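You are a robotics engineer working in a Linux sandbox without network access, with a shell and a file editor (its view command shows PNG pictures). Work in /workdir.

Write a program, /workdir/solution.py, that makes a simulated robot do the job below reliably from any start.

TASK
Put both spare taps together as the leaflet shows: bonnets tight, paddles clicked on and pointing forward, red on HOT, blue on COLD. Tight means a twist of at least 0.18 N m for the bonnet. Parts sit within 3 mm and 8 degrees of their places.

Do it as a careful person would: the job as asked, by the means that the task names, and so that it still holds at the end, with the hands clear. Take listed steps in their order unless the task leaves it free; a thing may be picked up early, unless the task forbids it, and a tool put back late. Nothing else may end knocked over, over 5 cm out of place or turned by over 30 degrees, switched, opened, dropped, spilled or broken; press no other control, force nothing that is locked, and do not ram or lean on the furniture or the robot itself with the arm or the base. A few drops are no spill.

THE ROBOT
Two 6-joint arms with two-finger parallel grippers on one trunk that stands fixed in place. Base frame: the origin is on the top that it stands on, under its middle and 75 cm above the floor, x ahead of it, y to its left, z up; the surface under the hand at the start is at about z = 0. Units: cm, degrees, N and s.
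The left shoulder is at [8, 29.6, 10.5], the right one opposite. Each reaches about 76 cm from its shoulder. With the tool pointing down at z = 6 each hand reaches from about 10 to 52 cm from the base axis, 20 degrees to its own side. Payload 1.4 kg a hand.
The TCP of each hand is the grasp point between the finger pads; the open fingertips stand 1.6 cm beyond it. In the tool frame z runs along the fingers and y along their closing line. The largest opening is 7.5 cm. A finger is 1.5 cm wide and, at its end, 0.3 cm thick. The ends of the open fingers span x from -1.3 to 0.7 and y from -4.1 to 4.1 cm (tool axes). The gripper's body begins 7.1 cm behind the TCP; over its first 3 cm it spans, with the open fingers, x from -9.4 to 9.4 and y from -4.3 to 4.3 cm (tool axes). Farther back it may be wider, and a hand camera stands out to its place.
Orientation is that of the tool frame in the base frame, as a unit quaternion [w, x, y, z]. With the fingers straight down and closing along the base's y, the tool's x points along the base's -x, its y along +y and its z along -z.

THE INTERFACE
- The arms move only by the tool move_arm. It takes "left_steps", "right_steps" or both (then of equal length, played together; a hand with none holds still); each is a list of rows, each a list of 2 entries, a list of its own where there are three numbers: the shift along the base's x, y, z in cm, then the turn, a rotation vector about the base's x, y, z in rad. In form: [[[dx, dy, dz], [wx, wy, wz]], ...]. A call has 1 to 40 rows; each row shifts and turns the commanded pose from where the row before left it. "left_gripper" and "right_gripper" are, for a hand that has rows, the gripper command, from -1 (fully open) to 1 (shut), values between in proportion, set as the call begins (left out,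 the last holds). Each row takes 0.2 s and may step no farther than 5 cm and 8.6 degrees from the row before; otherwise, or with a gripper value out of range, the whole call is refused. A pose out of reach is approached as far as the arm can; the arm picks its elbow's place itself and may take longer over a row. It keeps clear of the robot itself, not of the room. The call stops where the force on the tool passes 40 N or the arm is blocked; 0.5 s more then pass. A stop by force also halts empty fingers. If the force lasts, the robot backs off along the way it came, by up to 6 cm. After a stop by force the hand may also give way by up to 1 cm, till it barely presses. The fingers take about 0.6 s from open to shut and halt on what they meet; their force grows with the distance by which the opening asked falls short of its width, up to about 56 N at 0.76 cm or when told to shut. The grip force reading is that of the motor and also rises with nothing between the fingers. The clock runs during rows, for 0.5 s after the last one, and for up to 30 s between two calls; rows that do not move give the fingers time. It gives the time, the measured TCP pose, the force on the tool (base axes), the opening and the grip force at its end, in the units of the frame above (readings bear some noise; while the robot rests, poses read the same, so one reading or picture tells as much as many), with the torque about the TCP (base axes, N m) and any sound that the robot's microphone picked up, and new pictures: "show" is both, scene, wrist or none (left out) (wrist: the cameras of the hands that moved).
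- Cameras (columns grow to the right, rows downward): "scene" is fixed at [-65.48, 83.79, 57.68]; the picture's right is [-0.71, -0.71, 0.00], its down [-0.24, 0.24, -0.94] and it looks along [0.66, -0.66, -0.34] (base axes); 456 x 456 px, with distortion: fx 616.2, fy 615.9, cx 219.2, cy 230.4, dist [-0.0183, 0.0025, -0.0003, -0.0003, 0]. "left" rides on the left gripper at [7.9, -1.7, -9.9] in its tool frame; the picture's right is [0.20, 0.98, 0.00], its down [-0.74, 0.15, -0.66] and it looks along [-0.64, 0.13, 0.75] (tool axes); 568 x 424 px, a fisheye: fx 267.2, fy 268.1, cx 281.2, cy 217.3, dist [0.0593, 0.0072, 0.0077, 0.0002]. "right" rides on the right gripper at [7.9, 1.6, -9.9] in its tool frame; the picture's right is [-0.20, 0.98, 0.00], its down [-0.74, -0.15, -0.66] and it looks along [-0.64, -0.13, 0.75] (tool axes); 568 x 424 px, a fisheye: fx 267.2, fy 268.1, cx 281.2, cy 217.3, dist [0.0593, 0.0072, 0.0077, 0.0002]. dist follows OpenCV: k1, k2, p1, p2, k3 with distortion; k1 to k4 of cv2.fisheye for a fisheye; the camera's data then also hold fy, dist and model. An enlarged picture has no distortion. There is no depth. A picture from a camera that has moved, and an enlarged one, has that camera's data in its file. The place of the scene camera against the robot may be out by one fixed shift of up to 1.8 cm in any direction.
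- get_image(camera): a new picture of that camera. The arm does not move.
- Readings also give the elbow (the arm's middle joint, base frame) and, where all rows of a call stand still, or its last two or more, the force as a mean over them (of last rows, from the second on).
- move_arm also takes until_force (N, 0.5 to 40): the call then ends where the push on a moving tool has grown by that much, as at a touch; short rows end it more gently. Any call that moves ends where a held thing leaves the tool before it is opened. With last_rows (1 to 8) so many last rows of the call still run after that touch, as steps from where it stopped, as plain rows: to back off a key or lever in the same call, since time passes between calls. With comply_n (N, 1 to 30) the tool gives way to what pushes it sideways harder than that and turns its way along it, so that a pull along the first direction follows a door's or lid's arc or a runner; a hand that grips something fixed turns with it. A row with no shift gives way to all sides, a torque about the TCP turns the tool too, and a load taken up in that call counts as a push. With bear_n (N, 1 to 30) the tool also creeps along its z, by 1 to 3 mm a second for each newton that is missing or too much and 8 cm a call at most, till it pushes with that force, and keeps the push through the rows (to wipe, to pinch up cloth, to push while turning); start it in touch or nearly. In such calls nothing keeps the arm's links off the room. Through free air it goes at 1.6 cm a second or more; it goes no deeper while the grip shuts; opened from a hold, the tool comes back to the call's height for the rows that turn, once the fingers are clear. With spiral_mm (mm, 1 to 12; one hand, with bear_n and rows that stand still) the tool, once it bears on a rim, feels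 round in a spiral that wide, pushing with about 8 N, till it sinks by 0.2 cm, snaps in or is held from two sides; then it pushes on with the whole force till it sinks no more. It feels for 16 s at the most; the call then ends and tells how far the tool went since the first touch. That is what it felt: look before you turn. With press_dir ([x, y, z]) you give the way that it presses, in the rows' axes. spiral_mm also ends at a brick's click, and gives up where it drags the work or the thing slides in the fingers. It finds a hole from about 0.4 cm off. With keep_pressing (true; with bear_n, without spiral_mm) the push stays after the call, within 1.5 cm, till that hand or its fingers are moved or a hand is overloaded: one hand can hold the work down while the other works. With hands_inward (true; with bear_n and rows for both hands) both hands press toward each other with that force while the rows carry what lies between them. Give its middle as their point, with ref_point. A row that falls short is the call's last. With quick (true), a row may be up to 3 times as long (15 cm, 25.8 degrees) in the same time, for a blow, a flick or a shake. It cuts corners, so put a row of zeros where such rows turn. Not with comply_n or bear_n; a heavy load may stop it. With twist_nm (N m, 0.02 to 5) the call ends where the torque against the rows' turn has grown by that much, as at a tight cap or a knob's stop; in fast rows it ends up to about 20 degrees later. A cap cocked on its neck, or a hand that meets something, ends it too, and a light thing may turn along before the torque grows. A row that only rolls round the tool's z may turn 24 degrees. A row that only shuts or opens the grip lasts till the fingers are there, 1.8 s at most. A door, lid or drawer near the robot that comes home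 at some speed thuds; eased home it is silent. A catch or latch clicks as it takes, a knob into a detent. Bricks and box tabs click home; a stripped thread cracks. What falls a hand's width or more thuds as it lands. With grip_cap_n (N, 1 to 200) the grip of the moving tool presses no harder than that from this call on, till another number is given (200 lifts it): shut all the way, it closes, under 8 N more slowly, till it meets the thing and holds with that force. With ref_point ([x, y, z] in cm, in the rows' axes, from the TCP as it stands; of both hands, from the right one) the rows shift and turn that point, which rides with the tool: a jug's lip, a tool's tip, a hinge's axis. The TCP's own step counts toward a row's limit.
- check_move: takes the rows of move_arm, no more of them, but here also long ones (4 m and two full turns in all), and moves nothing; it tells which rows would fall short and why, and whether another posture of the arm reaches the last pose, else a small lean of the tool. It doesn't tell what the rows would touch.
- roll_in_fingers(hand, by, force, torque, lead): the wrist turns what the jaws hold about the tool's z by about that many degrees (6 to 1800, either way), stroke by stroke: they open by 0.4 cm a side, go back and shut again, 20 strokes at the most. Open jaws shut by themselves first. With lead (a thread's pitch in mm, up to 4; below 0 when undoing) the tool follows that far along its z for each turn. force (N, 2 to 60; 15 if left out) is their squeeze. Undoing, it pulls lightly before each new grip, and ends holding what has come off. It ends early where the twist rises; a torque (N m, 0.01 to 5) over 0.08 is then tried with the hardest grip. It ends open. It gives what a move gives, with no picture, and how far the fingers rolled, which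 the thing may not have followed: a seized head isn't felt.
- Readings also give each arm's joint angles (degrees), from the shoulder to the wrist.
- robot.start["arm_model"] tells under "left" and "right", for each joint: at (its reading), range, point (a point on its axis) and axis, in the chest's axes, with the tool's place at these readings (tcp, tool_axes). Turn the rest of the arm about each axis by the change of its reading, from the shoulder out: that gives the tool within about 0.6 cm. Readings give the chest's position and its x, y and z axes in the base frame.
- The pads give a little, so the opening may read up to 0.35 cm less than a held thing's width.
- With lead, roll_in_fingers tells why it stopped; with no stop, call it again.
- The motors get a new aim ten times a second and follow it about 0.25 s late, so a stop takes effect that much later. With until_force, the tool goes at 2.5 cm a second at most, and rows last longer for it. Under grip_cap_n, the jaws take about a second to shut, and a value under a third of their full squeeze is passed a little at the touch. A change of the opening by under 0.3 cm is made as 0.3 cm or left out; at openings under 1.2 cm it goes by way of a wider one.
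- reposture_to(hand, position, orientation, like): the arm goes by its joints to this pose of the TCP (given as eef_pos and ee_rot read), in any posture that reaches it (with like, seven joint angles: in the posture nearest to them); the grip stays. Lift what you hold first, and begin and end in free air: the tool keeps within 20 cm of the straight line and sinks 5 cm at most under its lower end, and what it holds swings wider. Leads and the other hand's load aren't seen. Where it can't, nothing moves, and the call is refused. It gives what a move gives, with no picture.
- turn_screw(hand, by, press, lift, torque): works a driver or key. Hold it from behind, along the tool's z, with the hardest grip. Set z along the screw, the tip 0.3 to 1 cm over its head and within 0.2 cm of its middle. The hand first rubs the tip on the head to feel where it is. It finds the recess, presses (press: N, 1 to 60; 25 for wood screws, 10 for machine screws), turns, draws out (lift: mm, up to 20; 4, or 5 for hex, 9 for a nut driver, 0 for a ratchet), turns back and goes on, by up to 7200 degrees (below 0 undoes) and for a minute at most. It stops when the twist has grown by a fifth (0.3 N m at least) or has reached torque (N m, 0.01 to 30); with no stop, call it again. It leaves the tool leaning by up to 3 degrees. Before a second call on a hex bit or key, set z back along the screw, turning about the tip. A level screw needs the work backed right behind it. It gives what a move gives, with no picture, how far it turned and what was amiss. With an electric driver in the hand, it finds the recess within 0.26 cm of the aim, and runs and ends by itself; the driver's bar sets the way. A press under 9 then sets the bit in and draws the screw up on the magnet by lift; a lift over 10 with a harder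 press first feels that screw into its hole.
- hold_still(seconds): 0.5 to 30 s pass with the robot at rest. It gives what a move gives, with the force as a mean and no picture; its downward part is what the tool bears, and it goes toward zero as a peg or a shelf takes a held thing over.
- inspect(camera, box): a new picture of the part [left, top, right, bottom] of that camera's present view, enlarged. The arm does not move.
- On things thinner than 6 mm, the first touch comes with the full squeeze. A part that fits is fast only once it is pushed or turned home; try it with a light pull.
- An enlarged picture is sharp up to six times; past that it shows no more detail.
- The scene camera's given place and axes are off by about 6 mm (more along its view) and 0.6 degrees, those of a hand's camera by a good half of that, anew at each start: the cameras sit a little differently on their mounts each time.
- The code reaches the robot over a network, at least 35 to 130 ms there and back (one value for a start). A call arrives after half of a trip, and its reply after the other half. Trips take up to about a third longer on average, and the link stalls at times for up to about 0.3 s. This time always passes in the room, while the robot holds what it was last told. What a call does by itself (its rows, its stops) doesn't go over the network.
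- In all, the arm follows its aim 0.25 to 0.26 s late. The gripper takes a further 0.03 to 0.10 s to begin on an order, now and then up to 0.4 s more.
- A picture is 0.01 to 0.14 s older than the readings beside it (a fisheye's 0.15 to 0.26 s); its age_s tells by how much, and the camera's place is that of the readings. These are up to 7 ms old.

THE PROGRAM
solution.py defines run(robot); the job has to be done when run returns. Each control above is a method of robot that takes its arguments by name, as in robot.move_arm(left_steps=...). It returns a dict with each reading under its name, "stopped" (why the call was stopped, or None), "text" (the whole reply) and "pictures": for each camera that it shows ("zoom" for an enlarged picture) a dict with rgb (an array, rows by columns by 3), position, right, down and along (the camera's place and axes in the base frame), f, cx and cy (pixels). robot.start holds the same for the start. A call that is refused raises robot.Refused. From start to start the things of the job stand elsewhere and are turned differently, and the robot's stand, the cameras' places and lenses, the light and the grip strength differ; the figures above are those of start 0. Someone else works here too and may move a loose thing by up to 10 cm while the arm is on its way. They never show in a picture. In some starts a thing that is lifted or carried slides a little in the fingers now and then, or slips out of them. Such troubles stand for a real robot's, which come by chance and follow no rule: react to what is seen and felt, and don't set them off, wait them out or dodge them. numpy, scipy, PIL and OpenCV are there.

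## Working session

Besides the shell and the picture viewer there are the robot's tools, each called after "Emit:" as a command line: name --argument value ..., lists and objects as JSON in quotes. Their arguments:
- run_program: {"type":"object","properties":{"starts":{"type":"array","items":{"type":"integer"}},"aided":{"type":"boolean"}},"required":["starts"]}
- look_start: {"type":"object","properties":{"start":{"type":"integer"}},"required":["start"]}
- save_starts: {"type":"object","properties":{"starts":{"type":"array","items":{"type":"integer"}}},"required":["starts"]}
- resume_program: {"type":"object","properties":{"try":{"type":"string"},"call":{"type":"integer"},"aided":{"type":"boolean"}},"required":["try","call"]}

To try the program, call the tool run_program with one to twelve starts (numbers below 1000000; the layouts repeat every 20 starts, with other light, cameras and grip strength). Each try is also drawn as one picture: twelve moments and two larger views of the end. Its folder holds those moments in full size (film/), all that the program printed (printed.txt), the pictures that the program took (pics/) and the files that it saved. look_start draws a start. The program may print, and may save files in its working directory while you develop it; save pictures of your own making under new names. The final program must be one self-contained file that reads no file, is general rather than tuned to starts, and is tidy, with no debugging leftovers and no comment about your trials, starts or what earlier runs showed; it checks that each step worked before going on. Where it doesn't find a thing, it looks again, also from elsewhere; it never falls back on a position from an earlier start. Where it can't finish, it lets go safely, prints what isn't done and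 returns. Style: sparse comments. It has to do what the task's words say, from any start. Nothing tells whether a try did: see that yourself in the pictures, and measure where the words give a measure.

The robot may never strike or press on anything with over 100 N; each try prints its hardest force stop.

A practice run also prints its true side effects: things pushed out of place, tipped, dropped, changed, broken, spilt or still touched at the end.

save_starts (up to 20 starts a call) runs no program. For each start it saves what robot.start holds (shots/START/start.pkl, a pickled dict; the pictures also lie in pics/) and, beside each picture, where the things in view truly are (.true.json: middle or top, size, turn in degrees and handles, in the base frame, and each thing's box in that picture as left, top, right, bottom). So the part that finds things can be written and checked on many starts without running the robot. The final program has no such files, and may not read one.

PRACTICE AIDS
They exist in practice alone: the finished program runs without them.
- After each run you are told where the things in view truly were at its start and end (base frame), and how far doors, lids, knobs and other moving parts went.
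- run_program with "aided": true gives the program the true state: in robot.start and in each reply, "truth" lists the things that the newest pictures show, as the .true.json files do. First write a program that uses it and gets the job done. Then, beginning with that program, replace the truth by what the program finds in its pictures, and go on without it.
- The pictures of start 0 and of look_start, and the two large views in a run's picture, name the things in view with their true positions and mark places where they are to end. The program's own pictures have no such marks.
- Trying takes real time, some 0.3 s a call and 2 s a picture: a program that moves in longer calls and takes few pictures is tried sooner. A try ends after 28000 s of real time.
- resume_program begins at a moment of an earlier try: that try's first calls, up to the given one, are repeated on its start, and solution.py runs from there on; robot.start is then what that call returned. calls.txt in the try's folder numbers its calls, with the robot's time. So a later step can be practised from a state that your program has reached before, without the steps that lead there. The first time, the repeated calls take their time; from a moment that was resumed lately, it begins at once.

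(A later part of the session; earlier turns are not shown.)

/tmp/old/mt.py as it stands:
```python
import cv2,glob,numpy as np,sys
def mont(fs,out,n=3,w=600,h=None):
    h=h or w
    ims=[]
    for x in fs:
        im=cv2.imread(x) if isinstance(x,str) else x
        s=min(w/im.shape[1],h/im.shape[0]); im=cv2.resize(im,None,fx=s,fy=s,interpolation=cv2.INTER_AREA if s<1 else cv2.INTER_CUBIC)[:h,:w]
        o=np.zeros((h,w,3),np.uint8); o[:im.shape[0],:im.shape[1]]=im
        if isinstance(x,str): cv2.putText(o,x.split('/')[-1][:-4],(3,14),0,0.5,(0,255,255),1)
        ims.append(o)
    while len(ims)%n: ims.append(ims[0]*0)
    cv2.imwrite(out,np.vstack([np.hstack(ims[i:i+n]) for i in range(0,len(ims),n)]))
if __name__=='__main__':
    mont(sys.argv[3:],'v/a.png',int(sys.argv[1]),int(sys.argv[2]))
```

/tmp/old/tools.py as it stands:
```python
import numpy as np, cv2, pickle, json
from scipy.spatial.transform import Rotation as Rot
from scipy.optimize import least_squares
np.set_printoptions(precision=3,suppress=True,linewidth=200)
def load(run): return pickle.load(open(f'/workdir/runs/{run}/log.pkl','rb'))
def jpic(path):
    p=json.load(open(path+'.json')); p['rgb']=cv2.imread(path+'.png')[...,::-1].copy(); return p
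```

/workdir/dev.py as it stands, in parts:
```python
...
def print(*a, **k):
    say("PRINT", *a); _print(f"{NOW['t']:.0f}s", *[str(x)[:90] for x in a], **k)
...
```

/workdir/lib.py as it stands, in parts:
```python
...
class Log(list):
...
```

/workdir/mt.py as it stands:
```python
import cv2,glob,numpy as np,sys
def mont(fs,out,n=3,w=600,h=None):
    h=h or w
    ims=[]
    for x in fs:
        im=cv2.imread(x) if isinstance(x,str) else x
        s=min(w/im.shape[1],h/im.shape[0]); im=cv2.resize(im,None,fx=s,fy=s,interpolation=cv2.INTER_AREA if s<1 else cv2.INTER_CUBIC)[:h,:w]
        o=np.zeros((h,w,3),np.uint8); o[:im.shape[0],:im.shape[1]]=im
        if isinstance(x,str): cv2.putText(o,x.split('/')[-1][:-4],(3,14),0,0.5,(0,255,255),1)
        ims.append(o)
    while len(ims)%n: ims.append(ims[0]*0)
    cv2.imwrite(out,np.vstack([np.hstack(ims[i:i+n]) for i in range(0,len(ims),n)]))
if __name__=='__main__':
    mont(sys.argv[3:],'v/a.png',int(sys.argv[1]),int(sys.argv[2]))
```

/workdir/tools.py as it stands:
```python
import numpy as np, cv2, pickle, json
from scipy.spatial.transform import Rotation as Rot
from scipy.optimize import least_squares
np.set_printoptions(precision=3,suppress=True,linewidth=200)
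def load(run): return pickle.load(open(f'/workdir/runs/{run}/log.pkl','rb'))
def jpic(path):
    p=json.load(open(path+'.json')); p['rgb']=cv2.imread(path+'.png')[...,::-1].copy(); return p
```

Emit:
run_program --starts '[311,327,340,341,342,343,344,345,346,348,349,351]' --aided true

```text
start 311: the program ran to its end; ended at 794 s after 539 calls; force stops 0; side effects: none; picture: runs/032_start311/film.png
truly, at the start (base frame, cm): seal cup middle [17.6, -15.4, 1.5], turned -33.0 degrees; valve stem middle [17.1, 29.9, 2.7], turned -101.0 degrees; spring middle [32.3, 26.3, 1.2], turned -89.0 degrees; seal cup middle [24.3, -23.3, 1.5], turned 38.0 degrees; valve stem middle [31.1, -23.1, 2.7], turned 13.0 degrees; spring middle [19.8, -9.3, 1.2], turned -85.0 degrees; bonnet middle [34.0, 18.3, 1.8], turned 162.0 degrees; red paddle middle [18.9, -22.8, 1.3], turned 3.0 degrees; bonnet middle [30.0, -13.0, 1.8], turned -90.0 degrees; blue paddle middle [26.2, 25.8, 1.3], turned -81.0 degrees; blue cold water paddle middle [45.0, 34.8, 20.0], turned to -0.0 degrees (shut 0.0, open 20.0); leaflet middle [57.6, -21.8, 13.3], turned -78.0 degrees; tap holder middle [28.5, 2.0, 3.8], turned -90.0 degrees; tap kit board middle [28.5, 2.0, 0.7], turned -90.0 degrees; drip tray grille middle [48.2, 40.2, 2.8], turned -92.0 degrees; red hot water paddle middle [45.4, 45.1, 20.0], turned to -0.0 degrees (shut 0.0, open 20.0)
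truly, at the end (base frame, cm): valve stem middle [28.3, -3.0, 7.7], turned 48.0 degrees; bonnet middle [28.3, 7.0, 7.3], turned 39.0 degrees; red paddle middle [26.3, 7.0, 9.5], turned -90.0 degrees; bonnet middle [28.3, -3.0, 7.3], turned -117.0 degrees; blue paddle middle [26.2, -3.0, 9.5], turned -90.0 degrees; blue cold water paddle middle [45.0, 34.8, 20.0], turned to -0.0 degrees (shut 0.0, open 20.0); red hot water paddle middle [45.4, 45.1, 20.0], turned to -0.0 degrees (shut 0.0, open 20.0); drip tray grille middle [48.2, 40.2, 2.8], turned -92.0 degrees; dispenser plug middle [37.0, -62.5, 18.0], turned 180.0 degrees; drip tray middle [48.2, 40.2, 1.9], turned -92.0 degrees; leaflet middle [57.6, -21.8, 13.3], turned -78.0 degrees; water dispenser middle [59.0, 39.7, 19.3], turned -92.0 degrees; tap holder middle [28.5, 2.0, 3.8], turned -90.0 degrees; tap kit board middle [28.5, 2.0, 0.7], turned -90.0 degrees; grey and yellow cloth middle [57.3, 12.3, 1.1], its own corners [[49.1, 19.0, 0.3], [44.2, 19.5, 0.3], [55.0, 22.8, 0.3], [48.2, 15.5, 0.8]], 32% lying open
truly, parts that move: blue cold water paddle turns from 0 (shut) to 20 (open) degrees: -0 at the start, -0 to -0 on the way, -0 at the end; red hot water paddle turns from 0 (shut) to 20 (open) degrees: -0 at the start, -0 to -0 on the way, -0 at the end
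106s the seal cup did not go onto the COLD tap; trying again
794s both taps are put together
794s real 2211 cpu 141 calls 539

start 327: the program ran to its end; ended at 982 s after 572 calls; force stops 0; side effects: none; picture: runs/032_start327/film.png
truly, at the start (base frame, cm): seal cup middle [16.6, 7.6, 1.5], turned -140.0 degrees; valve stem middle [33.3, 35.6, 2.2], turned 48.0 degrees; spring middle [16.9, 36.9, 0.7], turned 124.0 degrees; seal cup middle [22.9, -13.9, 1.5], turned -124.0 degrees; valve stem middle [19.4, -23.2, 2.7], turned -22.0 degrees; spring middle [16.6, 2.5, 1.2], turned -59.0 degrees; bonnet middle [28.7, 16.9, 1.8], turned -113.0 degrees; red paddle middle [30.9, -18.6, 1.3], turned 107.0 degrees; bonnet middle [30.0, -13.0, 1.8], turned -90.0 degrees; blue paddle middle [27.1, 25.0, 1.3], turned 176.0 degrees; blue cold water paddle middle [45.0, 34.8, 20.0], turned to -0.0 degrees (shut 0.0, open 20.0); leaflet middle [57.3, -18.9, 13.3], turned -91.0 degrees; tap holder middle [28.5, 2.0, 3.8], turned -90.0 degrees; tap kit board middle [28.5, 2.0, 0.7], turned -90.0 degrees; drip tray grille middle [48.2, 40.2, 2.8], turned -92.0 degrees; red hot water paddle middle [45.4, 45.1, 20.0], turned to -0.0 degrees (shut 0.0, open 20.0)
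truly, at the end (base frame, cm): valve stem middle [28.3, -3.0, 7.7], turned 16.0 degrees; bonnet middle [28.3, 7.0, 7.3], turned -150.0 degrees; red paddle middle [26.2, 7.0, 9.5], turned -90.0 degrees; bonnet middle [28.3, -3.0, 7.3], turned -45.0 degrees; blue paddle middle [26.2, -3.0, 9.5], turned -91.0 degrees; blue cold water paddle middle [45.0, 34.8, 20.0], turned to -0.0 degrees (shut 0.0, open 20.0); red hot water paddle middle [45.4, 45.1, 20.0], turned to -0.0 degrees (shut 0.0, open 20.0); dispenser plug middle [37.0, -62.5, 18.0], turned 180.0 degrees; drip tray grille middle [48.2, 40.2, 2.8], turned -92.0 degrees; drip tray middle [48.2, 40.2, 1.9], turned -92.0 degrees; leaflet middle [57.3, -18.9, 13.3], turned -91.0 degrees; water dispenser middle [59.0, 39.7, 19.3], turned -92.0 degrees; tap holder middle [28.5, 2.0, 3.8], turned -90.0 degrees; tap kit board middle [28.5, 2.0, 0.7], turned -90.0 degrees; grey and yellow cloth middle [57.3, 12.3, 1.1], its own corners [[49.1, 19.0, 0.3], [44.2, 19.5, 0.3], [55.0, 22.8, 0.3], [48.2, 15.5, 0.8]], 32% lying open
truly, parts that move: blue cold water paddle turns from 0 (shut) to 20 (open) degrees: -0 at the start, -0 to -0 on the way, -0 at the end; red hot water paddle turns from 0 (shut) to 20 (open) degrees: -0 at the start, -0 to -0 on the way, -0 at the end
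137s the seal cup did not go onto the HOT tap; trying again
151s the seal cup did not go onto the HOT tap; trying again
166s the seal cup did not go onto the HOT tap; trying again
250s the seal cup did not go onto the HOT tap; trying again
930s the left arm cannot reach [28.7 -2.8 12.6]; trying again
982s both taps are put together
982s real 2732 cpu 204 calls 572

start 340: the program ran to its end; ended at 1058 s after 564 calls; force stops 0; side effects: none; picture: runs/032_start340/film.png
truly, at the start (base frame, cm): seal cup middle [18.1, -0.6, 1.5], turned 68.0 degrees; valve stem middle [17.2, 34.0, 2.2], turned -167.0 degrees; spring middle [26.6, 31.7, 0.6], turned -180.0 degrees; seal cup middle [24.5, -17.3, 1.5], turned 142.0 degrees; valve stem middle [16.6, -15.8, 2.7], turned -138.0 degrees; spring middle [17.8, 3.2, 1.2], turned 103.0 degrees; bonnet middle [33.1, 17.1, 1.8], turned 162.0 degrees; red paddle middle [30.0, -22.1, 1.3], turned -12.0 degrees; bonnet middle [30.0, -13.0, 1.8], turned -90.0 degrees; blue paddle middle [32.2, 28.6, 1.3], turned 77.0 degrees; leaflet middle [53.0, -31.2, 13.3], turned -90.0 degrees; blue cold water paddle middle [45.0, 34.8, 20.0], turned to -0.0 degrees (shut 0.0, open 20.0); tap holder middle [28.5, 2.0, 3.8], turned -90.0 degrees; tap kit board middle [28.5, 2.0, 0.7], turned -90.0 degrees; drip tray grille middle [48.2, 40.2, 2.8], turned -92.0 degrees; red hot water paddle middle [45.4, 45.1, 20.0], turned to -0.0 degrees (shut 0.0, open 20.0)
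truly, at the end (base frame, cm): valve stem middle [28.2, -3.0, 7.7], turned -142.0 degrees; bonnet middle [28.3, 7.0, 7.3], turned 123.0 degrees; red paddle middle [26.2, 7.0, 9.5], turned -90.0 degrees; bonnet middle [28.3, -3.0, 7.3], turned 151.0 degrees; blue paddle middle [26.2, -3.0, 9.5], turned -90.0 degrees; blue cold water paddle middle [45.0, 34.8, 20.0], turned to -0.0 degrees (shut 0.0, open 20.0); red hot water paddle middle [45.4, 45.1, 20.0], turned to -0.0 degrees (shut 0.0, open 20.0); drip tray grille middle [48.2, 40.2, 2.8], turned -92.0 degrees; dispenser plug middle [37.0, -62.5, 18.0], turned 180.0 degrees; drip tray middle [48.2, 40.2, 1.9], turned -92.0 degrees; leaflet middle [53.0, -31.2, 13.3], turned -90.0 degrees; water dispenser middle [59.0, 39.7, 19.3], turned -92.0 degrees; tap holder middle [28.5, 2.0, 3.8], turned -90.0 degrees; tap kit board middle [28.5, 2.0, 0.7], turned -90.0 degrees; bottle seat middle [61.3, 39.6, 35.3], turned -92.0 degrees; grey and yellow cloth middle [57.3, 12.3, 1.1], its own corners [[49.1, 19.0, 0.3], [44.2, 19.5, 0.3], [55.0, 22.8, 0.3], [48.2, 15.5, 0.8]], 32% lying open
truly, parts that move: blue cold water paddle turns from 0 (shut) to 20 (open) degrees: -0 at the start, -0 to -0 on the way, -0 at the end; red hot water paddle turns from 0 (shut) to 20 (open) degrees: -0 at the start, -0 to -0 on the way, -0 at the end
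125s the seal cup did not go onto the HOT tap; trying again
140s the seal cup did not go onto the HOT tap; trying again
155s the seal cup did not go onto the HOT tap; trying again
240s the seal cup did not go onto the COLD tap; trying again
728s the bonnet is not where it was; trying again
1058s both taps are put together
1058s real 2864 cpu 295 calls 564

start 341: the program ran to its end; ended at 798 s after 468 calls; force stops 0; side effects: none; picture: runs/032_start341/film.png
truly, at the start (base frame, cm): seal cup middle [17.9, 10.1, 1.5], turned 33.0 degrees; valve stem middle [15.5, 22.0, 2.2], turned -56.0 degrees; spring middle [25.2, 22.7, 1.2], turned -24.0 degrees; seal cup middle [17.1, -15.4, 1.5], turned 72.0 degrees; valve stem middle [20.3, -9.2, 2.7], turned 86.0 degrees; spring middle [18.7, 5.1, 1.2], turned 0.0 degrees; bonnet middle [30.0, 17.0, 1.8], turned -90.0 degrees; red paddle middle [26.2, -24.1, 1.3], turned 62.0 degrees; bonnet middle [32.9, -14.3, 1.8], turned 103.0 degrees; blue paddle middle [29.6, 31.8, 1.1], turned -109.0 degrees; blue cold water paddle middle [45.0, 34.8, 20.0], turned to -0.0 degrees (shut 0.0, open 20.0); leaflet middle [59.9, -22.1, 13.3], turned -95.0 degrees; tap holder middle [28.5, 2.0, 3.8], turned -90.0 degrees; tap kit board middle [28.5, 2.0, 0.7], turned -90.0 degrees; drip tray grille middle [48.2, 40.2, 2.8], turned -92.0 degrees; red hot water paddle middle [45.4, 45.1, 20.0], turned to -0.0 degrees (shut 0.0, open 20.0)
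truly, at the end (base frame, cm): valve stem middle [28.2, -3.0, 7.7], turned 78.0 degrees; bonnet middle [28.3, 7.0, 7.3], turned 172.0 degrees; red paddle middle [26.2, 7.0, 9.5], turned -90.0 degrees; bonnet middle [28.3, -3.0, 7.3], turned 104.0 degrees; blue paddle middle [26.2, -3.0, 9.5], turned -90.0 degrees; blue cold water paddle middle [45.0, 34.8, 20.0], turned to -0.0 degrees (shut 0.0, open 20.0); red hot water paddle middle [45.4, 45.1, 20.0], turned to -0.0 degrees (shut 0.0, open 20.0); drip tray grille middle [48.2, 40.2, 2.8], turned -92.0 degrees; drip tray middle [48.2, 40.2, 1.9], turned -92.0 degrees; dispenser plug middle [37.0, -62.5, 18.0], turned 180.0 degrees; water dispenser middle [59.0, 39.7, 19.3], turned -92.0 degrees; leaflet middle [59.9, -22.1, 13.3], turned -95.0 degrees; tap holder middle [28.5, 2.0, 3.8], turned -90.0 degrees; tap kit board middle [28.5, 2.0, 0.7], turned -90.0 degrees; bottle seat middle [61.3, 39.6, 35.3], turned -92.0 degrees; grey and yellow cloth middle [57.3, 12.3, 1.1], its own corners [[49.1, 19.0, 0.3], [44.2, 19.5, 0.3], [55.0, 22.8, 0.3], [48.2, 15.5, 0.8]], 32% lying open
truly, parts that move: blue cold water paddle turns from 0 (shut) to 20 (open) degrees: -0 at the start, -0 to -0 on the way, -0 at the end; red hot water paddle turns from 0 (shut) to 20 (open) degrees: -0 at the start, -0 to -0 on the way, -0 at the end
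149s the seal cup did not go onto the COLD tap; trying again
798s both taps are put together
798s real 2147 cpu 132 calls 468

start 342: the program ran to its end; ended at 836 s after 502 calls; force stops 0; side effects: none; picture: runs/032_start342/film.png
truly, at the start (base frame, cm): seal cup middle [19.8, 2.9, 1.5], turned -84.0 degrees; valve stem middle [16.9, 24.3, 2.2], turned 155.0 degrees; spring middle [19.1, 18.8, 1.2], turned -95.0 degrees; seal cup middle [33.1, -33.8, 1.5], turned 33.0 degrees; valve stem middle [26.6, -33.7, 2.7], turned 8.0 degrees; bonnet middle [29.4, 9.5, 1.8], turned -63.0 degrees; red paddle middle [19.3, -9.5, 1.3], turned -146.0 degrees; bonnet middle [30.9, -26.4, 1.8], turned 119.0 degrees; blue paddle middle [33.7, 21.0, 1.1], turned 179.0 degrees; red hot water paddle middle [45.4, 35.1, 20.0], turned to -0.0 degrees (shut 0.0, open 20.0); leaflet middle [57.7, -34.6, 13.3], turned -89.0 degrees; blue cold water paddle middle [45.0, 24.8, 20.0], turned to -0.0 degrees (shut 0.0, open 20.0); drip tray grille middle [48.2, 30.2, 2.8], turned -92.0 degrees; drip tray middle [48.2, 30.2, 1.9], turned -92.0 degrees; tap holder middle [28.5, -8.0, 3.8], turned -90.0 degrees; tap kit board middle [28.5, -8.0, 0.7], turned -90.0 degrees
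truly, at the end (base frame, cm): bonnet middle [28.3, -3.0, 7.3], turned -99.0 degrees; red paddle middle [26.2, -3.0, 9.5], turned -90.0 degrees; bonnet middle [28.2, -13.0, 7.3], turned 87.0 degrees; blue paddle middle [26.2, -13.0, 9.5], turned -90.0 degrees; red hot water paddle middle [45.4, 35.1, 20.0], turned to -0.0 degrees (shut 0.0, open 20.0); blue cold water paddle middle [45.0, 24.8, 20.0], turned to -0.0 degrees (shut 0.0, open 20.0); drip tray grille middle [48.2, 30.2, 2.8], turned -92.0 degrees; drip tray middle [48.2, 30.2, 1.9], turned -92.0 degrees; leaflet middle [57.7, -34.6, 13.3], turned -89.0 degrees; tap holder middle [28.5, -8.0, 3.8], turned -90.0 degrees; tap kit board middle [28.5, -8.0, 0.7], turned -90.0 degrees; dispenser plug middle [37.0, -72.5, 18.0], turned 180.0 degrees; water dispenser middle [59.0, 29.7, 19.3], turned -92.0 degrees
truly, parts that move: red hot water paddle turns from 0 (shut) to 20 (open) degrees: -0 at the start, -0 to -0 on the way, -0 at the end; blue cold water paddle turns from 0 (shut) to 20 (open) degrees: -0 at the start, -0 to -0 on the way, -0 at the end
167s the valve stem did not go onto the COLD tap; trying again
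836s both taps are put together
836s real 2416 cpu 149 calls 502

start 343: the program ran to its end; ended at 875 s after 477 calls; force stops 0; side effects: none; picture: runs/032_start343/film.png
truly, at the start (base frame, cm): seal cup middle [17.9, -6.8, 1.5], turned 36.0 degrees; valve stem middle [39.7, 24.4, 2.2], turned -44.0 degrees; spring middle [23.8, 13.1, 1.2], turned -54.0 degrees; seal cup middle [16.6, 3.3, 1.5], turned 173.0 degrees; valve stem middle [22.1, -21.4, 2.7], turned 104.0 degrees; spring middle [31.0, -27.5, 1.2], turned -21.0 degrees; bonnet middle [31.7, 9.0, 1.8], turned -49.0 degrees; red paddle middle [28.5, -33.4, 1.3], turned 25.0 degrees; bonnet middle [32.4, -22.5, 1.8], turned 144.0 degrees; blue paddle middle [22.1, 27.0, 0.8], turned 103.0 degrees; leaflet middle [55.6, -36.2, 13.3], turned -90.0 degrees; red hot water paddle middle [45.4, 35.1, 20.0], turned to -0.0 degrees (shut 0.0, open 20.0); blue cold water paddle middle [45.0, 24.8, 20.0], turned to -0.0 degrees (shut 0.0, open 20.0); drip tray grille middle [48.2, 30.2, 2.8], turned -92.0 degrees; drip tray middle [48.2, 30.2, 1.9], turned -92.0 degrees; tap holder middle [28.5, -8.0, 3.8], turned -90.0 degrees
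truly, at the end (base frame, cm): valve stem middle [28.2, -13.0, 7.7], turned 110.0 degrees; bonnet middle [28.3, -3.0, 7.3], turned -91.0 degrees; red paddle middle [26.2, -3.0, 9.5], turned -90.0 degrees; bonnet middle [28.2, -13.0, 7.3], turned 102.0 degrees; blue paddle middle [26.2, -13.0, 9.5], turned -90.0 degrees; red hot water paddle middle [45.4, 35.1, 20.0], turned to -0.0 degrees (shut 0.0, open 20.0); blue cold water paddle middle [45.0, 24.8, 20.0], turned to -0.0 degrees (shut 0.0, open 20.0); drip tray grille middle [48.2, 30.2, 2.8], turned -92.0 degrees; drip tray middle [48.2, 30.2, 1.9], turned -92.0 degrees; leaflet middle [55.6, -36.2, 13.3], turned -90.0 degrees; tap holder middle [28.4, -8.0, 3.8], turned -90.0 degrees; tap kit board middle [28.5, -8.0, 0.7], turned -90.0 degrees; dispenser plug middle [37.0, -72.5, 18.0], turned 180.0 degrees; water dispenser middle [59.0, 29.7, 19.3], turned -92.0 degrees; bottle seat middle [61.3, 29.6, 35.3], turned -92.0 degrees
truly, parts that move: red hot water paddle turns from 0 (shut) to 20 (open) degrees: -0 at the start, -0 to -0 on the way, -0 at the end; blue cold water paddle turns from 0 (shut) to 20 (open) degrees: -0 at the start, -0 to -0 on the way, -0 at the end
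108s the seal cup did not go onto the COLD tap; trying again
121s the seal cup did not go onto the COLD tap; trying again
163s the seal cup did not go onto the HOT tap; trying again
875s both taps are put together
875s real 2442 cpu 157 calls 477

start 344: the program ran to its end; ended at 965 s after 515 calls; force stops 0; side effects: none; picture: runs/032_start344/film.png
truly, at the start (base frame, cm): seal cup middle [18.0, 3.0, 1.5], turned 77.0 degrees; valve stem middle [18.3, 25.9, 2.2], turned 88.0 degrees; spring middle [16.9, 14.2, 1.2], turned -64.0 degrees; seal cup middle [25.9, -23.4, 1.5], turned 179.0 degrees; valve stem middle [19.3, -14.5, 2.7], turned 178.0 degrees; spring middle [22.0, -29.0, 1.2], turned -23.0 degrees; bonnet middle [30.9, 9.9, 1.8], turned -85.0 degrees; red paddle middle [32.0, -32.1, 1.3], turned -175.0 degrees; bonnet middle [30.0, -23.0, 1.8], turned -90.0 degrees; blue paddle middle [29.7, 21.7, 1.2], turned -113.0 degrees; leaflet middle [55.6, -30.6, 13.3], turned -99.0 degrees; blue cold water paddle middle [45.0, 24.8, 20.0], turned to -0.0 degrees (shut 0.0, open 20.0); drip tray grille middle [48.2, 30.2, 2.8], turned -92.0 degrees; drip tray middle [48.2, 30.2, 1.9], turned -92.0 degrees; tap holder middle [28.5, -8.0, 3.8], turned -90.0 degrees; tap kit board middle [28.5, -8.0, 0.7], turned -90.0 degrees
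truly, at the end (base frame, cm): valve stem middle [28.3, -13.0, 7.7], turned 161.0 degrees; bonnet middle [28.3, -3.0, 7.3], turned 178.0 degrees; red paddle middle [26.2, -3.0, 9.5], turned -90.0 degrees; bonnet middle [28.2, -13.0, 7.3], turned -72.0 degrees; blue paddle middle [26.2, -13.0, 9.5], turned -90.0 degrees; red hot water paddle middle [45.4, 35.1, 20.0], turned to -0.0 degrees (shut 0.0, open 20.0); blue cold water paddle middle [45.0, 24.8, 20.0], turned to -0.0 degrees (shut 0.0, open 20.0); drip tray grille middle [48.2, 30.2, 2.8], turned -92.0 degrees; drip tray middle [48.2, 30.2, 1.9], turned -92.0 degrees; leaflet middle [55.6, -30.6, 13.3], turned -99.0 degrees; tap holder middle [28.5, -8.0, 3.8], turned -90.0 degrees; tap kit board middle [28.5, -8.0, 0.7], turned -90.0 degrees; water dispenser middle [59.0, 29.7, 19.3], turned -92.0 degrees; dispenser plug middle [37.0, -72.5, 18.0], turned 180.0 degrees
truly, parts that move: blue cold water paddle turns from 0 (shut) to 20 (open) degrees: -0 at the start, -0 to -0 on the way, -0 at the end; red hot water paddle turns from 0 (shut) to 20 (open) degrees: -0 at the start, -0 to -0 on the way, -0 at the end
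265s stopped in row 17 (right hand): the held thing left the tool; trying again
458s the bonnet is not where it was; trying again
965s both taps are put together
965s real 2706 cpu 219 calls 515

start 345: the program ran to its end; ended at 826 s after 449 calls; force stops 0; side effects: none; picture: runs/032_start345/film.png
truly, at the start (base frame, cm): seal cup middle [24.9, 17.4, 1.5], turned -169.0 degrees; valve stem middle [22.7, 27.2, 2.7], turned 103.0 degrees; spring middle [35.0, 26.4, 1.2], turned 145.0 degrees; seal cup middle [20.7, 16.8, 1.5], turned 23.0 degrees; valve stem middle [27.5, -17.2, 2.7], turned 46.0 degrees; spring middle [16.5, -18.6, 1.2], turned 38.0 degrees; bonnet middle [29.7, 20.4, 1.8], turned -132.0 degrees; red paddle middle [18.9, -12.7, 1.3], turned 26.0 degrees; bonnet middle [30.0, -13.0, 1.8], turned -90.0 degrees; blue paddle middle [20.2, 38.3, 0.8], turned 153.0 degrees; leaflet middle [55.6, -21.7, 13.3], turned -97.0 degrees; blue cold water paddle middle [45.0, 34.8, 20.0], turned to -0.0 degrees (shut 0.0, open 20.0); tap holder middle [28.5, 2.0, 3.8], turned -90.0 degrees; tap kit board middle [28.5, 2.0, 0.7], turned -90.0 degrees; red hot water paddle middle [45.4, 45.1, 20.0], turned to -0.0 degrees (shut 0.0, open 20.0); drip tray grille middle [48.2, 40.2, 2.8], turned -92.0 degrees
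truly, at the end (base frame, cm): valve stem middle [28.3, -3.0, 7.7], turned 62.0 degrees; bonnet middle [28.3, 7.0, 7.3], turned 98.0 degrees; red paddle middle [26.3, 7.0, 9.5], turned -90.0 degrees; bonnet middle [28.3, -3.0, 7.3], turned -73.0 degrees; blue paddle middle [26.2, -3.0, 9.5], turned -91.0 degrees; blue cold water paddle middle [45.0, 34.8, 20.0], turned to -0.0 degrees (shut 0.0, open 20.0); red hot water paddle middle [45.4, 45.1, 20.0], turned to -0.0 degrees (shut 0.0, open 20.0); drip tray grille middle [48.2, 40.2, 2.8], turned -92.0 degrees; dispenser plug middle [37.0, -62.5, 18.0], turned 180.0 degrees; drip tray middle [48.2, 40.2, 1.9], turned -92.0 degrees; leaflet middle [55.6, -21.7, 13.3], turned -97.0 degrees; water dispenser middle [59.0, 39.7, 19.3], turned -92.0 degrees; tap holder middle [28.5, 2.0, 3.8], turned -90.0 degrees; tap kit board middle [28.5, 2.0, 0.7], turned -90.0 degrees; grey and yellow cloth middle [57.3, 12.3, 1.1], its own corners [[49.1, 19.0, 0.3], [44.2, 19.5, 0.3], [55.0, 22.8, 0.3], [48.2, 15.5, 0.8]], 32% lying open
truly, parts that move: blue cold water paddle turns from 0 (shut) to 20 (open) degrees: -0 at the start, -0 to -0 on the way, -0 at the end; red hot water paddle turns from 0 (shut) to 20 (open) degrees: -0 at the start, -0 to -0 on the way, -0 at the end
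744s the blue paddle is not where it was; trying again
804s the blue paddle did not go onto the COLD tap; trying again
826s both taps are put together
826s real 2127 cpu 150 calls 449

start 346: the program ran to its end; ended at 964 s after 549 calls; force stops 0; side effects: none; picture: runs/032_start346/film.png
truly, at the start (base frame, cm): seal cup middle [19.8, 9.3, 1.5], turned 76.0 degrees; valve stem middle [21.7, 26.1, 2.2], turned 73.0 degrees; spring middle [16.5, 16.2, 1.2], turned 38.0 degrees; seal cup middle [18.0, -8.7, 1.5], turned -136.0 degrees; valve stem middle [18.1, -21.7, 2.7], turned -40.0 degrees; spring middle [24.3, -24.5, 1.2], turned 42.0 degrees; bonnet middle [30.2, 9.2, 1.8], turned 28.0 degrees; red paddle middle [19.7, -30.5, 1.3], turned -90.0 degrees; bonnet middle [33.0, -26.1, 1.8], turned -118.0 degrees; blue paddle middle [26.0, 28.9, 0.8], turned 0.0 degrees; red hot water paddle middle [45.4, 35.1, 20.0], turned to -0.0 degrees (shut 0.0, open 20.0); leaflet middle [61.0, -30.2, 13.3], turned -91.0 degrees; blue cold water paddle middle [45.0, 24.8, 20.0], turned to -0.0 degrees (shut 0.0, open 20.0); drip tray grille middle [48.2, 30.2, 2.8], turned -92.0 degrees; drip tray middle [48.2, 30.2, 1.9], turned -92.0 degrees; tap holder middle [28.5, -8.0, 3.8], turned -90.0 degrees
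truly, at the end (base frame, cm): valve stem middle [28.2, -12.9, 7.7], turned -23.0 degrees; bonnet middle [28.3, -3.0, 7.3], turned -56.0 degrees; red paddle middle [26.2, -3.0, 9.5], turned -90.0 degrees; bonnet middle [28.2, -13.0, 7.3], turned 165.0 degrees; blue paddle middle [26.2, -13.0, 9.5], turned -90.0 degrees; red hot water paddle middle [45.4, 35.1, 20.0], turned to -0.0 degrees (shut 0.0, open 20.0); blue cold water paddle middle [45.0, 24.8, 20.0], turned to -0.0 degrees (shut 0.0, open 20.0); drip tray grille middle [48.2, 30.2, 2.8], turned -92.0 degrees; drip tray middle [48.2, 30.2, 1.9], turned -92.0 degrees; tap holder middle [28.4, -8.0, 3.8], turned -90.0 degrees; tap kit board middle [28.5, -8.0, 0.7], turned -90.0 degrees; leaflet middle [61.0, -30.2, 13.3], turned -91.0 degrees; dispenser plug middle [37.0, -72.5, 18.0], turned 180.0 degrees; water dispenser middle [59.0, 29.7, 19.3], turned -92.0 degrees; bottle seat middle [61.3, 29.6, 35.3], turned -92.0 degrees
truly, parts that move: red hot water paddle turns from 0 (shut) to 20 (open) degrees: -0 at the start, -0 to -0 on the way, -0 at the end; blue cold water paddle turns from 0 (shut) to 20 (open) degrees: -0 at the start, -0 to -0 on the way, -0 at the end
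99s the seal cup is not where it was; trying again
149s the seal cup did not go onto the COLD tap; trying again
161s the seal cup did not go onto the HOT tap; trying again
174s the seal cup did not go onto the COLD tap; trying again
817s the right arm fell short; trying again
964s both taps are put together
964s real 2601 cpu 211 calls 549

start 348: the program ran to its end; ended at 942 s after 498 calls; force stops 0; side effects: none; picture: runs/032_start348/film.png
truly, at the start (base frame, cm): seal cup middle [27.7, -21.7, 1.5], turned -60.0 degrees; valve stem middle [22.1, 16.3, 2.7], turned 92.0 degrees; spring middle [24.0, 20.5, 1.2], turned 38.0 degrees; seal cup middle [22.8, -25.1, 1.5], turned -54.0 degrees; valve stem middle [25.5, -29.7, 2.7], turned 167.0 degrees; bonnet middle [32.5, 9.6, 1.8], turned -35.0 degrees; red paddle middle [19.2, -14.6, 1.3], turned -169.0 degrees; bonnet middle [31.9, -24.7, 1.8], turned -178.0 degrees; blue paddle middle [30.3, 20.3, 1.0], turned -22.0 degrees; leaflet middle [55.5, -35.2, 13.3], turned -88.0 degrees; red hot water paddle middle [45.4, 35.1, 20.0], turned to -0.0 degrees (shut 0.0, open 20.0); blue cold water paddle middle [45.0, 24.8, 20.0], turned to -0.0 degrees (shut 0.0, open 20.0); drip tray grille middle [48.2, 30.2, 2.8], turned -92.0 degrees; drip tray middle [48.2, 30.2, 1.9], turned -92.0 degrees; tap holder middle [28.5, -8.0, 3.8], turned -90.0 degrees; tap kit board middle [28.5, -8.0, 0.7], turned -90.0 degrees
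truly, at the end (base frame, cm): valve stem middle [28.2, -13.0, 7.7], turned -157.0 degrees; bonnet middle [28.3, -3.0, 7.3], turned -92.0 degrees; red paddle middle [26.2, -3.0, 9.5], turned -90.0 degrees; bonnet middle [28.2, -13.0, 7.3], turned -178.0 degrees; blue paddle middle [26.2, -13.0, 9.5], turned -90.0 degrees; red hot water paddle middle [45.4, 35.1, 20.0], turned to -0.0 degrees (shut 0.0, open 20.0); blue cold water paddle middle [45.0, 24.8, 20.0], turned to -0.0 degrees (shut 0.0, open 20.0); drip tray grille middle [48.2, 30.2, 2.8], turned -92.0 degrees; drip tray middle [48.2, 30.2, 1.9], turned -92.0 degrees; leaflet middle [55.5, -35.2, 13.3], turned -88.0 degrees; tap holder middle [28.5, -8.0, 3.8], turned -90.0 degrees; tap kit board middle [28.5, -8.0, 0.7], turned -90.0 degrees; dispenser plug middle [37.0, -72.5, 18.0], turned 180.0 degrees; water dispenser middle [59.0, 29.7, 19.3], turned -92.0 degrees; bottle seat middle [61.3, 29.6, 35.3], turned -92.0 degrees
truly, parts that move: red hot water paddle turns from 0 (shut) to 20 (open) degrees: -0 at the start, -0 to -0 on the way, -0 at the end; blue cold water paddle turns from 0 (shut) to 20 (open) degrees: -0 at the start, -0 to -0 on the way, -0 at the end
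733s stopped in row 4 (right hand): the held thing left the tool; trying again
890s the right arm cannot reach [ 28.1 -15.1  12.5]; trying again
942s both taps are put together
942s real 2444 cpu 172 calls 498

start 349: the program ran to its end; ended at 978 s after 530 calls; force stops 0; side effects: none; picture: runs/032_start349/film.png
truly, at the start (base frame, cm): seal cup middle [25.7, -23.5, 1.5], turned -82.0 degrees; valve stem middle [34.2, 20.1, 2.7], turned -77.0 degrees; spring middle [24.0, 14.5, 1.2], turned 123.0 degrees; seal cup middle [21.1, -14.0, 1.5], turned -89.0 degrees; valve stem middle [22.0, -24.8, 2.7], turned -105.0 degrees; bonnet middle [33.5, 9.7, 1.8], turned 32.0 degrees; red paddle middle [31.6, -31.9, 1.3], turned 70.0 degrees; bonnet middle [30.0, -23.0, 1.8], turned -90.0 degrees; blue paddle middle [15.0, 15.7, 1.0], turned -179.0 degrees; red hot water paddle middle [45.4, 35.1, 20.0], turned to -0.0 degrees (shut 0.0, open 20.0); leaflet middle [59.5, -30.1, 13.3], turned -92.0 degrees; blue cold water paddle middle [45.0, 24.8, 20.0], turned to -0.0 degrees (shut 0.0, open 20.0); drip tray grille middle [48.2, 30.2, 2.8], turned -92.0 degrees; drip tray middle [48.2, 30.2, 1.9], turned -92.0 degrees; tap holder middle [28.5, -8.0, 3.8], turned -90.0 degrees; tap kit board middle [28.5, -8.0, 0.7], turned -90.0 degrees
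truly, at the end (base frame, cm): valve stem middle [28.2, -13.0, 7.7], turned -87.0 degrees; bonnet middle [28.3, -3.0, 7.3], turned -15.0 degrees; red paddle middle [26.2, -3.0, 9.5], turned -90.0 degrees; bonnet middle [28.3, -13.0, 7.3], turned -98.0 degrees; blue paddle middle [26.2, -13.0, 9.5], turned -90.0 degrees; red hot water paddle middle [45.4, 35.1, 20.0], turned to -0.0 degrees (shut 0.0, open 20.0); blue cold water paddle middle [45.0, 24.8, 20.0], turned to -0.0 degrees (shut 0.0, open 20.0); drip tray grille middle [48.2, 30.2, 2.8], turned -92.0 degrees; drip tray middle [48.2, 30.2, 1.9], turned -92.0 degrees; tap holder middle [28.5, -8.0, 3.8], turned -90.0 degrees; tap kit board middle [28.5, -8.0, 0.7], turned -90.0 degrees; leaflet middle [59.5, -30.1, 13.3], turned -92.0 degrees; dispenser plug middle [37.0, -72.5, 18.0], turned 180.0 degrees; water dispenser middle [59.0, 29.7, 19.3], turned -92.0 degrees; bottle seat middle [61.3, 29.6, 35.3], turned -92.0 degrees
truly, parts that move: red hot water paddle turns from 0 (shut) to 20 (open) degrees: -0 at the start, -0 to -0 on the way, -0 at the end; blue cold water paddle turns from 0 (shut) to 20 (open) degrees: -0 at the start, -0 to -0 on the way, -0 at the end
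115s the seal cup did not go onto the COLD tap; trying again
159s the seal cup did not go onto the HOT tap; trying again
244s stopped in row 23 (left hand): the held thing left the tool; trying again
978s both taps are put together
978s real 2529 cpu 183 calls 530

start 351: the program ran to its end; ended at 884 s after 579 calls; force stops 0; side effects: none; picture: runs/032_start351/film.png
truly, at the start (base frame, cm): seal cup middle [17.6, -15.4, 1.5], turned -33.0 degrees; valve stem middle [17.1, 29.9, 2.7], turned -101.0 degrees; spring middle [32.3, 26.3, 1.2], turned -89.0 degrees; seal cup middle [24.3, -23.3, 1.5], turned 38.0 degrees; valve stem middle [31.1, -23.1, 2.7], turned 13.0 degrees; spring middle [19.8, -9.3, 1.2], turned -85.0 degrees; bonnet middle [34.0, 18.3, 1.8], turned 162.0 degrees; red paddle middle [18.9, -22.8, 1.3], turned 3.0 degrees; bonnet middle [30.0, -13.0, 1.8], turned -90.0 degrees; blue paddle middle [26.2, 25.8, 1.3], turned -81.0 degrees; blue cold water paddle middle [45.0, 34.8, 20.0], turned to -0.0 degrees (shut 0.0, open 20.0); leaflet middle [57.6, -21.8, 13.3], turned -78.0 degrees; tap holder middle [28.5, 2.0, 3.8], turned -90.0 degrees; tap kit board middle [28.5, 2.0, 0.7], turned -90.0 degrees; drip tray grille middle [48.2, 40.2, 2.8], turned -92.0 degrees; red hot water paddle middle [45.4, 45.1, 20.0], turned to -0.0 degrees (shut 0.0, open 20.0)
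truly, at the end (base frame, cm): valve stem middle [28.2, -2.9, 7.7], turned 60.0 degrees; bonnet middle [28.3, 7.0, 7.3], turned 55.0 degrees; red paddle middle [26.3, 7.0, 9.5], turned -90.0 degrees; bonnet middle [28.3, -3.0, 7.3], turned -128.0 degrees; blue paddle middle [26.2, -3.0, 9.5], turned -90.0 degrees; blue cold water paddle middle [45.0, 34.8, 20.0], turned to -0.0 degrees (shut 0.0, open 20.0); red hot water paddle middle [45.4, 45.1, 20.0], turned to -0.0 degrees (shut 0.0, open 20.0); drip tray grille middle [48.2, 40.2, 2.8], turned -92.0 degrees; dispenser plug middle [37.0, -62.5, 18.0], turned 180.0 degrees; drip tray middle [48.2, 40.2, 1.9], turned -92.0 degrees; leaflet middle [57.6, -21.8, 13.3], turned -78.0 degrees; water dispenser middle [59.0, 39.7, 19.3], turned -92.0 degrees; tap holder middle [28.5, 2.0, 3.8], turned -90.0 degrees; tap kit board middle [28.5, 2.0, 0.7], turned -90.0 degrees; grey and yellow cloth middle [57.3, 12.3, 1.1], its own corners [[49.1, 19.0, 0.3], [44.2, 19.5, 0.3], [55.0, 22.8, 0.3], [48.2, 15.5, 0.8]], 32% lying open
truly, parts that move: blue cold water paddle turns from 0 (shut) to 20 (open) degrees: -0 at the start, -0 to -0 on the way, -0 at the end; red hot water paddle turns from 0 (shut) to 20 (open) degrees: -0 at the start, -0 to -0 on the way, -0 at the end
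213s the valve stem did not go onto the COLD tap; trying again
315s the spring did not go onto the HOT tap; trying again
337s the spring did not go onto the HOT tap; trying again
884s both taps are put together
884s real 2402 cpu 159 calls 579
```

```bash
cd /workdir; cp -r src old/src_032; for s in "327 cannot.reach" "348 cannot.reach" "346 fell.short"; do set -- $s; echo "== $1"; grep -B9 -A12 "$2" runs/032_start$1/trace.txt | cut -c1-200; done
```

```text
== 327
[530 c530 913s]  choose left cost 4.2 G [27.6  22.74  2.36] yaw -95 pitch 15  blue paddle [27.76 24.6   1.32] lean 0 yaw 85 sc 0.83
[532 c532 917s]   relocate 532 blue paddle [27.76 24.64  1.3 ] lean 1 yaw 86 sc 0.83 [-0.    0.39 -0.2 ]
[533 c533 918s]   lower left -0.04 z 2.29 F [0.8, 0.3, 1.2]
[535 c535 922s]   close 1.68 49.80 F [-0.4, -0.4, -0.1]
[536 c536 922s]   held 536 True 0.82 open 1.68 mid [ 2.01 -0.    0.47] moved [-0.39 -0.    0.14] [-0.24 -0.62  0.27]
[537 c537 924s]  insert left cost 3.0 G [28.27 -3.38 10.39] yaw -1 pitch 14 COLD
[539 c539 930s]   board 539 left True 0.90 156 moved mm/deg [-0.04  0.78  1.2 ] [-0.3   0.04  0.09]
[540 c540 930s]   held 540 True 0.81 open 1.68 mid [1.95 0.02 1.93] moved [-0.68  0.17 14.54] [  0.65 -29.5    0.81]
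[540 c540 930s]   tap 540 COLD moved [0.11 0.33 0.35] part [  1.74  31.09 101.71] lean [-28.09   0.85]
[540 c540 930s] PRINT the left arm cannot reach [28.7 -2.8 12.6]; trying again
[540 c540 930s]  recover
[541 c541 934s]  put_down left cost 7.3 G [29.08 16.45  2.68] yaw -29 pitch -15 
[543 c543 939s]   board 543 left True 0.87 190 moved mm/deg [-0.68  0.4  -0.22] [ 0.21 -0.42 -0.1 ]
[544 c544 939s]   sight 544 
[545 c545 939s]   held 545 True 0.78 open 1.68 mid [1.93 0.01 1.96] moved [-0.12 -0.02  0.31] [-0.21  0.59  0.23]
[546 c546 943s]   stop/heard: stopped in row 3 (left hand): the force on the tool changed by as much None
[546 c546 943s]   lower left 0.30 z 2.89 F [0.2, -0.2, 1.0]
[548 c548 946s]  choose left cost 4.5 G [28.63 16.69  2.36] yaw -30 pitch 15  blue paddle [27.01 17.63  1.33] lean 0 yaw 150 sc 1.00
[550 c550 948s]   board 550 left True 0.80 153 moved mm/deg [-0.45  0.82 -0.39] [0.08 0.12 0.04]
[551 c551 948s]   sight 551 blue paddle 0.88
[551 c551 948s]   relocate 551 blue paddle [27.03 17.69  1.29] lean 1 yaw 150 sc 0.88 [ 0.26  0.64 -0.39]
[552 c552 948s]   relocate 552 blue paddle [27.04 17.69  1.3 ] lean 1 yaw 150 sc 0.87 [ 0.09 -0.01  0.09]
== 348
[456 c456 874s]  choose right cost 2.1 G [20.36  4.77  2.28] yaw -0 pitch 2  blue paddle [18.35  4.79  1.18] lean 2 yaw 180 sc 0.90
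[458 c458 879s]   relocate 458 blue paddle [18.28  4.83  1.21] lean 1 yaw 180 sc 0.89 [-0.67  0.46  0.3 ]
[459 c459 881s]   lower left -0.07 z 2.21 F [-0.1, -0.9, 0.3]
[460 c460 883s]   close 1.66 52.80 F [0.9, 0.1, -0.3]
[461 c461 883s]   held 461 True 0.88 open 1.66 mid [ 2.02 -0.03  0.85] moved [-0.54 -0.35 -0.45] [ 0.08  0.52 -0.66]
[462 c462 885s]  insert right cost 0.8 G [ 28.05 -13.21  10.3 ] yaw -1 pitch 1 COLD
[464 c464 890s]   board 464 right True 0.91 166 moved mm/deg [ 0.25  0.3  -0.03] [-0.01 -0.05 -0.19]
[465 c465 890s]   held 465 True 0.85 open 1.66 mid [ 1.6  -0.04  2.05] moved [-4.24 -0.06 12.03] [ -0.37 -28.03  -0.48]
[465 c465 890s]   tap 465 COLD moved [0.36 0.27 0.22] part [  3.14 -30.61 107.75] lean [-26.61  -0.2 ]
[465 c465 890s] PRINT the right arm cannot reach [ 28.1 -15.1  12.5]; trying again
[465 c465 890s]  recover
[466 c466 894s]  put_down right cost 5.1 G [ 29.48 -33.27   2.41] yaw -61 pitch -28 
[468 c468 900s]   board 468 right True 0.91 99 moved mm/deg [ 0.07  1.07 -0.  ] [-0.4   0.33 -0.1 ]
[469 c469 900s]   sight 469 
[470 c470 900s]   held 470 True 0.88 open 1.69 mid [ 1.59 -0.04  2.06] moved [-0.13  0.01  0.1 ] [0.03 0.32 0.02]
[471 c471 903s]   lower left 0.04 z 2.33 F [-1.2, 0.3, 2.1]
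[473 c473 906s]  choose right cost 2.1 G [ 29.31 -33.     2.37] yaw -60 pitch 0  blue paddle [ 28.29 -31.22   1.33] lean 0 yaw 120 sc 1.00
[475 c475 909s]   board 475 right True 0.94 94 moved mm/deg [ 0.06 -0.17 -0.74] [-0.24  0.35  0.22]
[476 c476 909s]   sight 476 blue paddle 0.91
[476 c476 909s]   relocate 476 blue paddle [ 28.19 -31.16   1.28] lean 2 yaw 120 sc 0.91 [-0.93  0.61 -0.47]
[477 c477 909s]   relocate 477 blue paddle [ 28.19 -31.15   1.29] lean 0 yaw 120 sc 0.89 [-0.02  0.14  0.03]
[477 c477 909s]  choose right cost 2.1 G [ 29.21 -32.92   2.32] yaw -60 pitch -0  blue paddle [ 28.19 -31.15   1.29] lean 0 yaw 120 sc 0.91
== 346
[434 c434 774s]   bonnet 434 HOT moved [ 0.23 -0.22 -0.58] height 5.94
[436 c436 779s]   close 3.33 21.50 F [0.0, -0.3, 0.1]
[437 c437 783s]   stop/heard: stopped in row 18 (right hand): the torque grew by the amount asked; t None
[440 c440 788s]   bonnet 440 HOT moved [-0.93  0.27 -0.09] height 5.94
[443 c443 794s]   close 3.31 40.00 F [1.1, 1.8, 1.2]
[445 c445 803s]   stop/heard: stopped in row 5 (right hand): the torque grew by the amount asked; th None
[446 c446 804s]   stop/heard: stopped in row 6 (right hand): the torque grew by the amount asked; th None
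[448 c448 807s] ==== insist fit ['red paddle']
[453 c453 807s]  choose right cost 7.7 G [ 21.96 -30.56   2.32] yaw 0 pitch -15  red paddle [ 19.74 -30.56   1.29] lean 1 yaw -180 sc 0.84
[455 c455 817s] PRINT the right arm fell short; trying again
[455 c455 817s]  recover
[459 c459 817s]  choose right cost 8.8 G [ 21.96 -30.56   2.32] yaw 0 pitch -15  red paddle [ 19.74 -30.56   1.29] lean 1 yaw -180 sc 0.84
[462 c462 825s]   board 462 right True 0.95 150 moved mm/deg [-0.95  1.01  0.69] [-0.5  -0.24 -0.07]
[463 c463 825s]   sight 463 red paddle 0.91
[463 c463 825s]   relocate 463 red paddle [ 19.78 -30.57   1.33] lean 0 yaw -180 sc 0.90 [ 0.39 -0.11  0.36]
[464 c464 825s]   relocate 464 red paddle [ 19.79 -30.56   1.34] lean 0 yaw -180 sc 0.92 [0.11 0.08 0.1 ]
[468 c468 825s]  choose right cost 8.8 G [ 22.   -30.56   2.38] yaw 0 pitch -15  red paddle [ 19.79 -30.56   1.34] lean 0 yaw -180 sc 0.90
[470 c470 836s]   relocate 470 red paddle [ 19.83 -30.57   1.32] lean 0 yaw -180 sc 0.91 [ 0.4  -0.06 -0.17]
[471 c471 837s]   lower left -0.07 z 2.29 F [-0.9, 0.7, 0.5]
[472 c472 840s]   close 1.68 49.90 F [0.7, -0.7, 0.2]
[473 c473 840s]   held 473 True 0.91 open 1.68 mid [ 1.84 -0.01  1.44] moved [-0.18 -0.07 -0.36] [ 0.22 -0.36 -0.19]
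[474 c474 842s]  put_down right cost 4.9 G [ 30.44 -30.07   2.3 ] yaw 30 pitch -15 
```

```bash
cd /workdir; cat > t88.py <<'EOF'
from lib import *
import sys
L=Log(sys.argv[1])
for i in range(int(sys.argv[2]),int(sys.argv[3])+1):
    n,k,r=L[i]
    rows=[v for kk,v in k.items() if kk.endswith('_steps')]
    print(i,n,{kk:v for kk,v in k.items() if not kk.endswith('_steps')}, len(rows[0]) if rows else '', np.round(np.sum([x[0] for x in rows[0]],0),1) if rows else '')
    t=r.get('text','')
    print('   ', ' | '.join(l for l in t.split('\n') if not any(l.startswith(p) for p in ('chest','left_wrist','right_wrist','left_elbow','right_elbow','left_ee','right_ee','left_fin','right_fin','time')) and (sys.argv[4] in l or not l.startswith(('left_','right_'))) and 'truth' not in l)[:700])
EOF
timeout 100 python3 t88.py 032_start346 452 461 right
```

```text
452 check_move {} 4 [ -7.1 -26.1 -10.1]
    every row is in reach
453 check_move {} 4 [ -7.4 -26.1 -10.1]
    right hand would fall short: row 1, 2, 3, 4 (row 1: the arm would meet the robot's body; short by 1.8 cm and 2.0 degrees; no clear posture reaches the last pose from here; it does with the tool turned by [-29.0, 0.0, -8.0] degrees about the base axes)
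454 check_move {} 24 [ -7.1 -27.1  -5. ]
    right hand would fall short: row 13 (row 13: joint 4 at its end (1 is at the shoulder); short by 2.2 cm and 3.0 degrees; another posture of the arm reaches the last pose)
455 move_arm {'right_gripper': 0.22666666666666657} 26 [ -7.1 -27.1  -5. ]
    right_contact_force: [2.4, 0.2, -0.1] | right_opening: 2.91 | right_joint angles: [4.5, 2.4, 0.0, 105.4, 87.6, 91.3, 0.6] | right hand out of reach, approached as far as the arm can: row 17 (row 17: joint 4 at its end (1 is at the shoulder); short by 0.6 cm and 1.0 degrees) | right joints allow a turn about the tool's z of: [30.0, -30.0]
456 check_move {} 4 [ -2.   -0.7 -10.6]
    right hand would fall short: row 2, 3, 4 (row 2: the arm would meet the robot's body; short by 1.6 cm and 0.0 degrees; no clear posture reaches the last pose from here; it does with the tool turned by [-15.0, 0.0, 0.0] degrees about the base axes)
457 check_move {} 4 [ -2.2  -0.7 -10.6]
    right hand would fall short: row 1, 2, 3, 4 (row 1: the arm would meet the robot's body; short by 0.9 cm and 4.0 degrees; no clear posture reaches the last pose from here; it does with the tool turned by [-29.0, 0.0, -8.0] degrees about the base axes)
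458 check_move {} 4 [ -2.   -0.7 -10.6]
    right hand would fall short: row 2, 3, 4 (row 2: the arm would meet the robot's body; short by 1.6 cm and 0.0 degrees; no clear posture reaches the last pose from here; it does with the tool turned by [-15.0, 0.0, 0.0] degrees about the base axes)
459 check_move {} 4 [ -1.8  -0.7 -10.6]
    every row is in reach
460 check_move {} 5 [-1.9 -1.7 -5.5]
    every row is in reach
461 move_arm {'right_gripper': 0.22666666666666657} 7 [-1.9 -1.7 -5.5]
    right_contact_force: [0.5, 0.5, 0.2] | right_mean force: [0.48, 0.08, -0.22] | right_opening: 2.91 | right_joint angles: [-0.3, 1.9, 0.0, 119.2, 76.3, 91.5, -0.8] | right joints allow a turn about the tool's z of: [130.0, -120.0]
```

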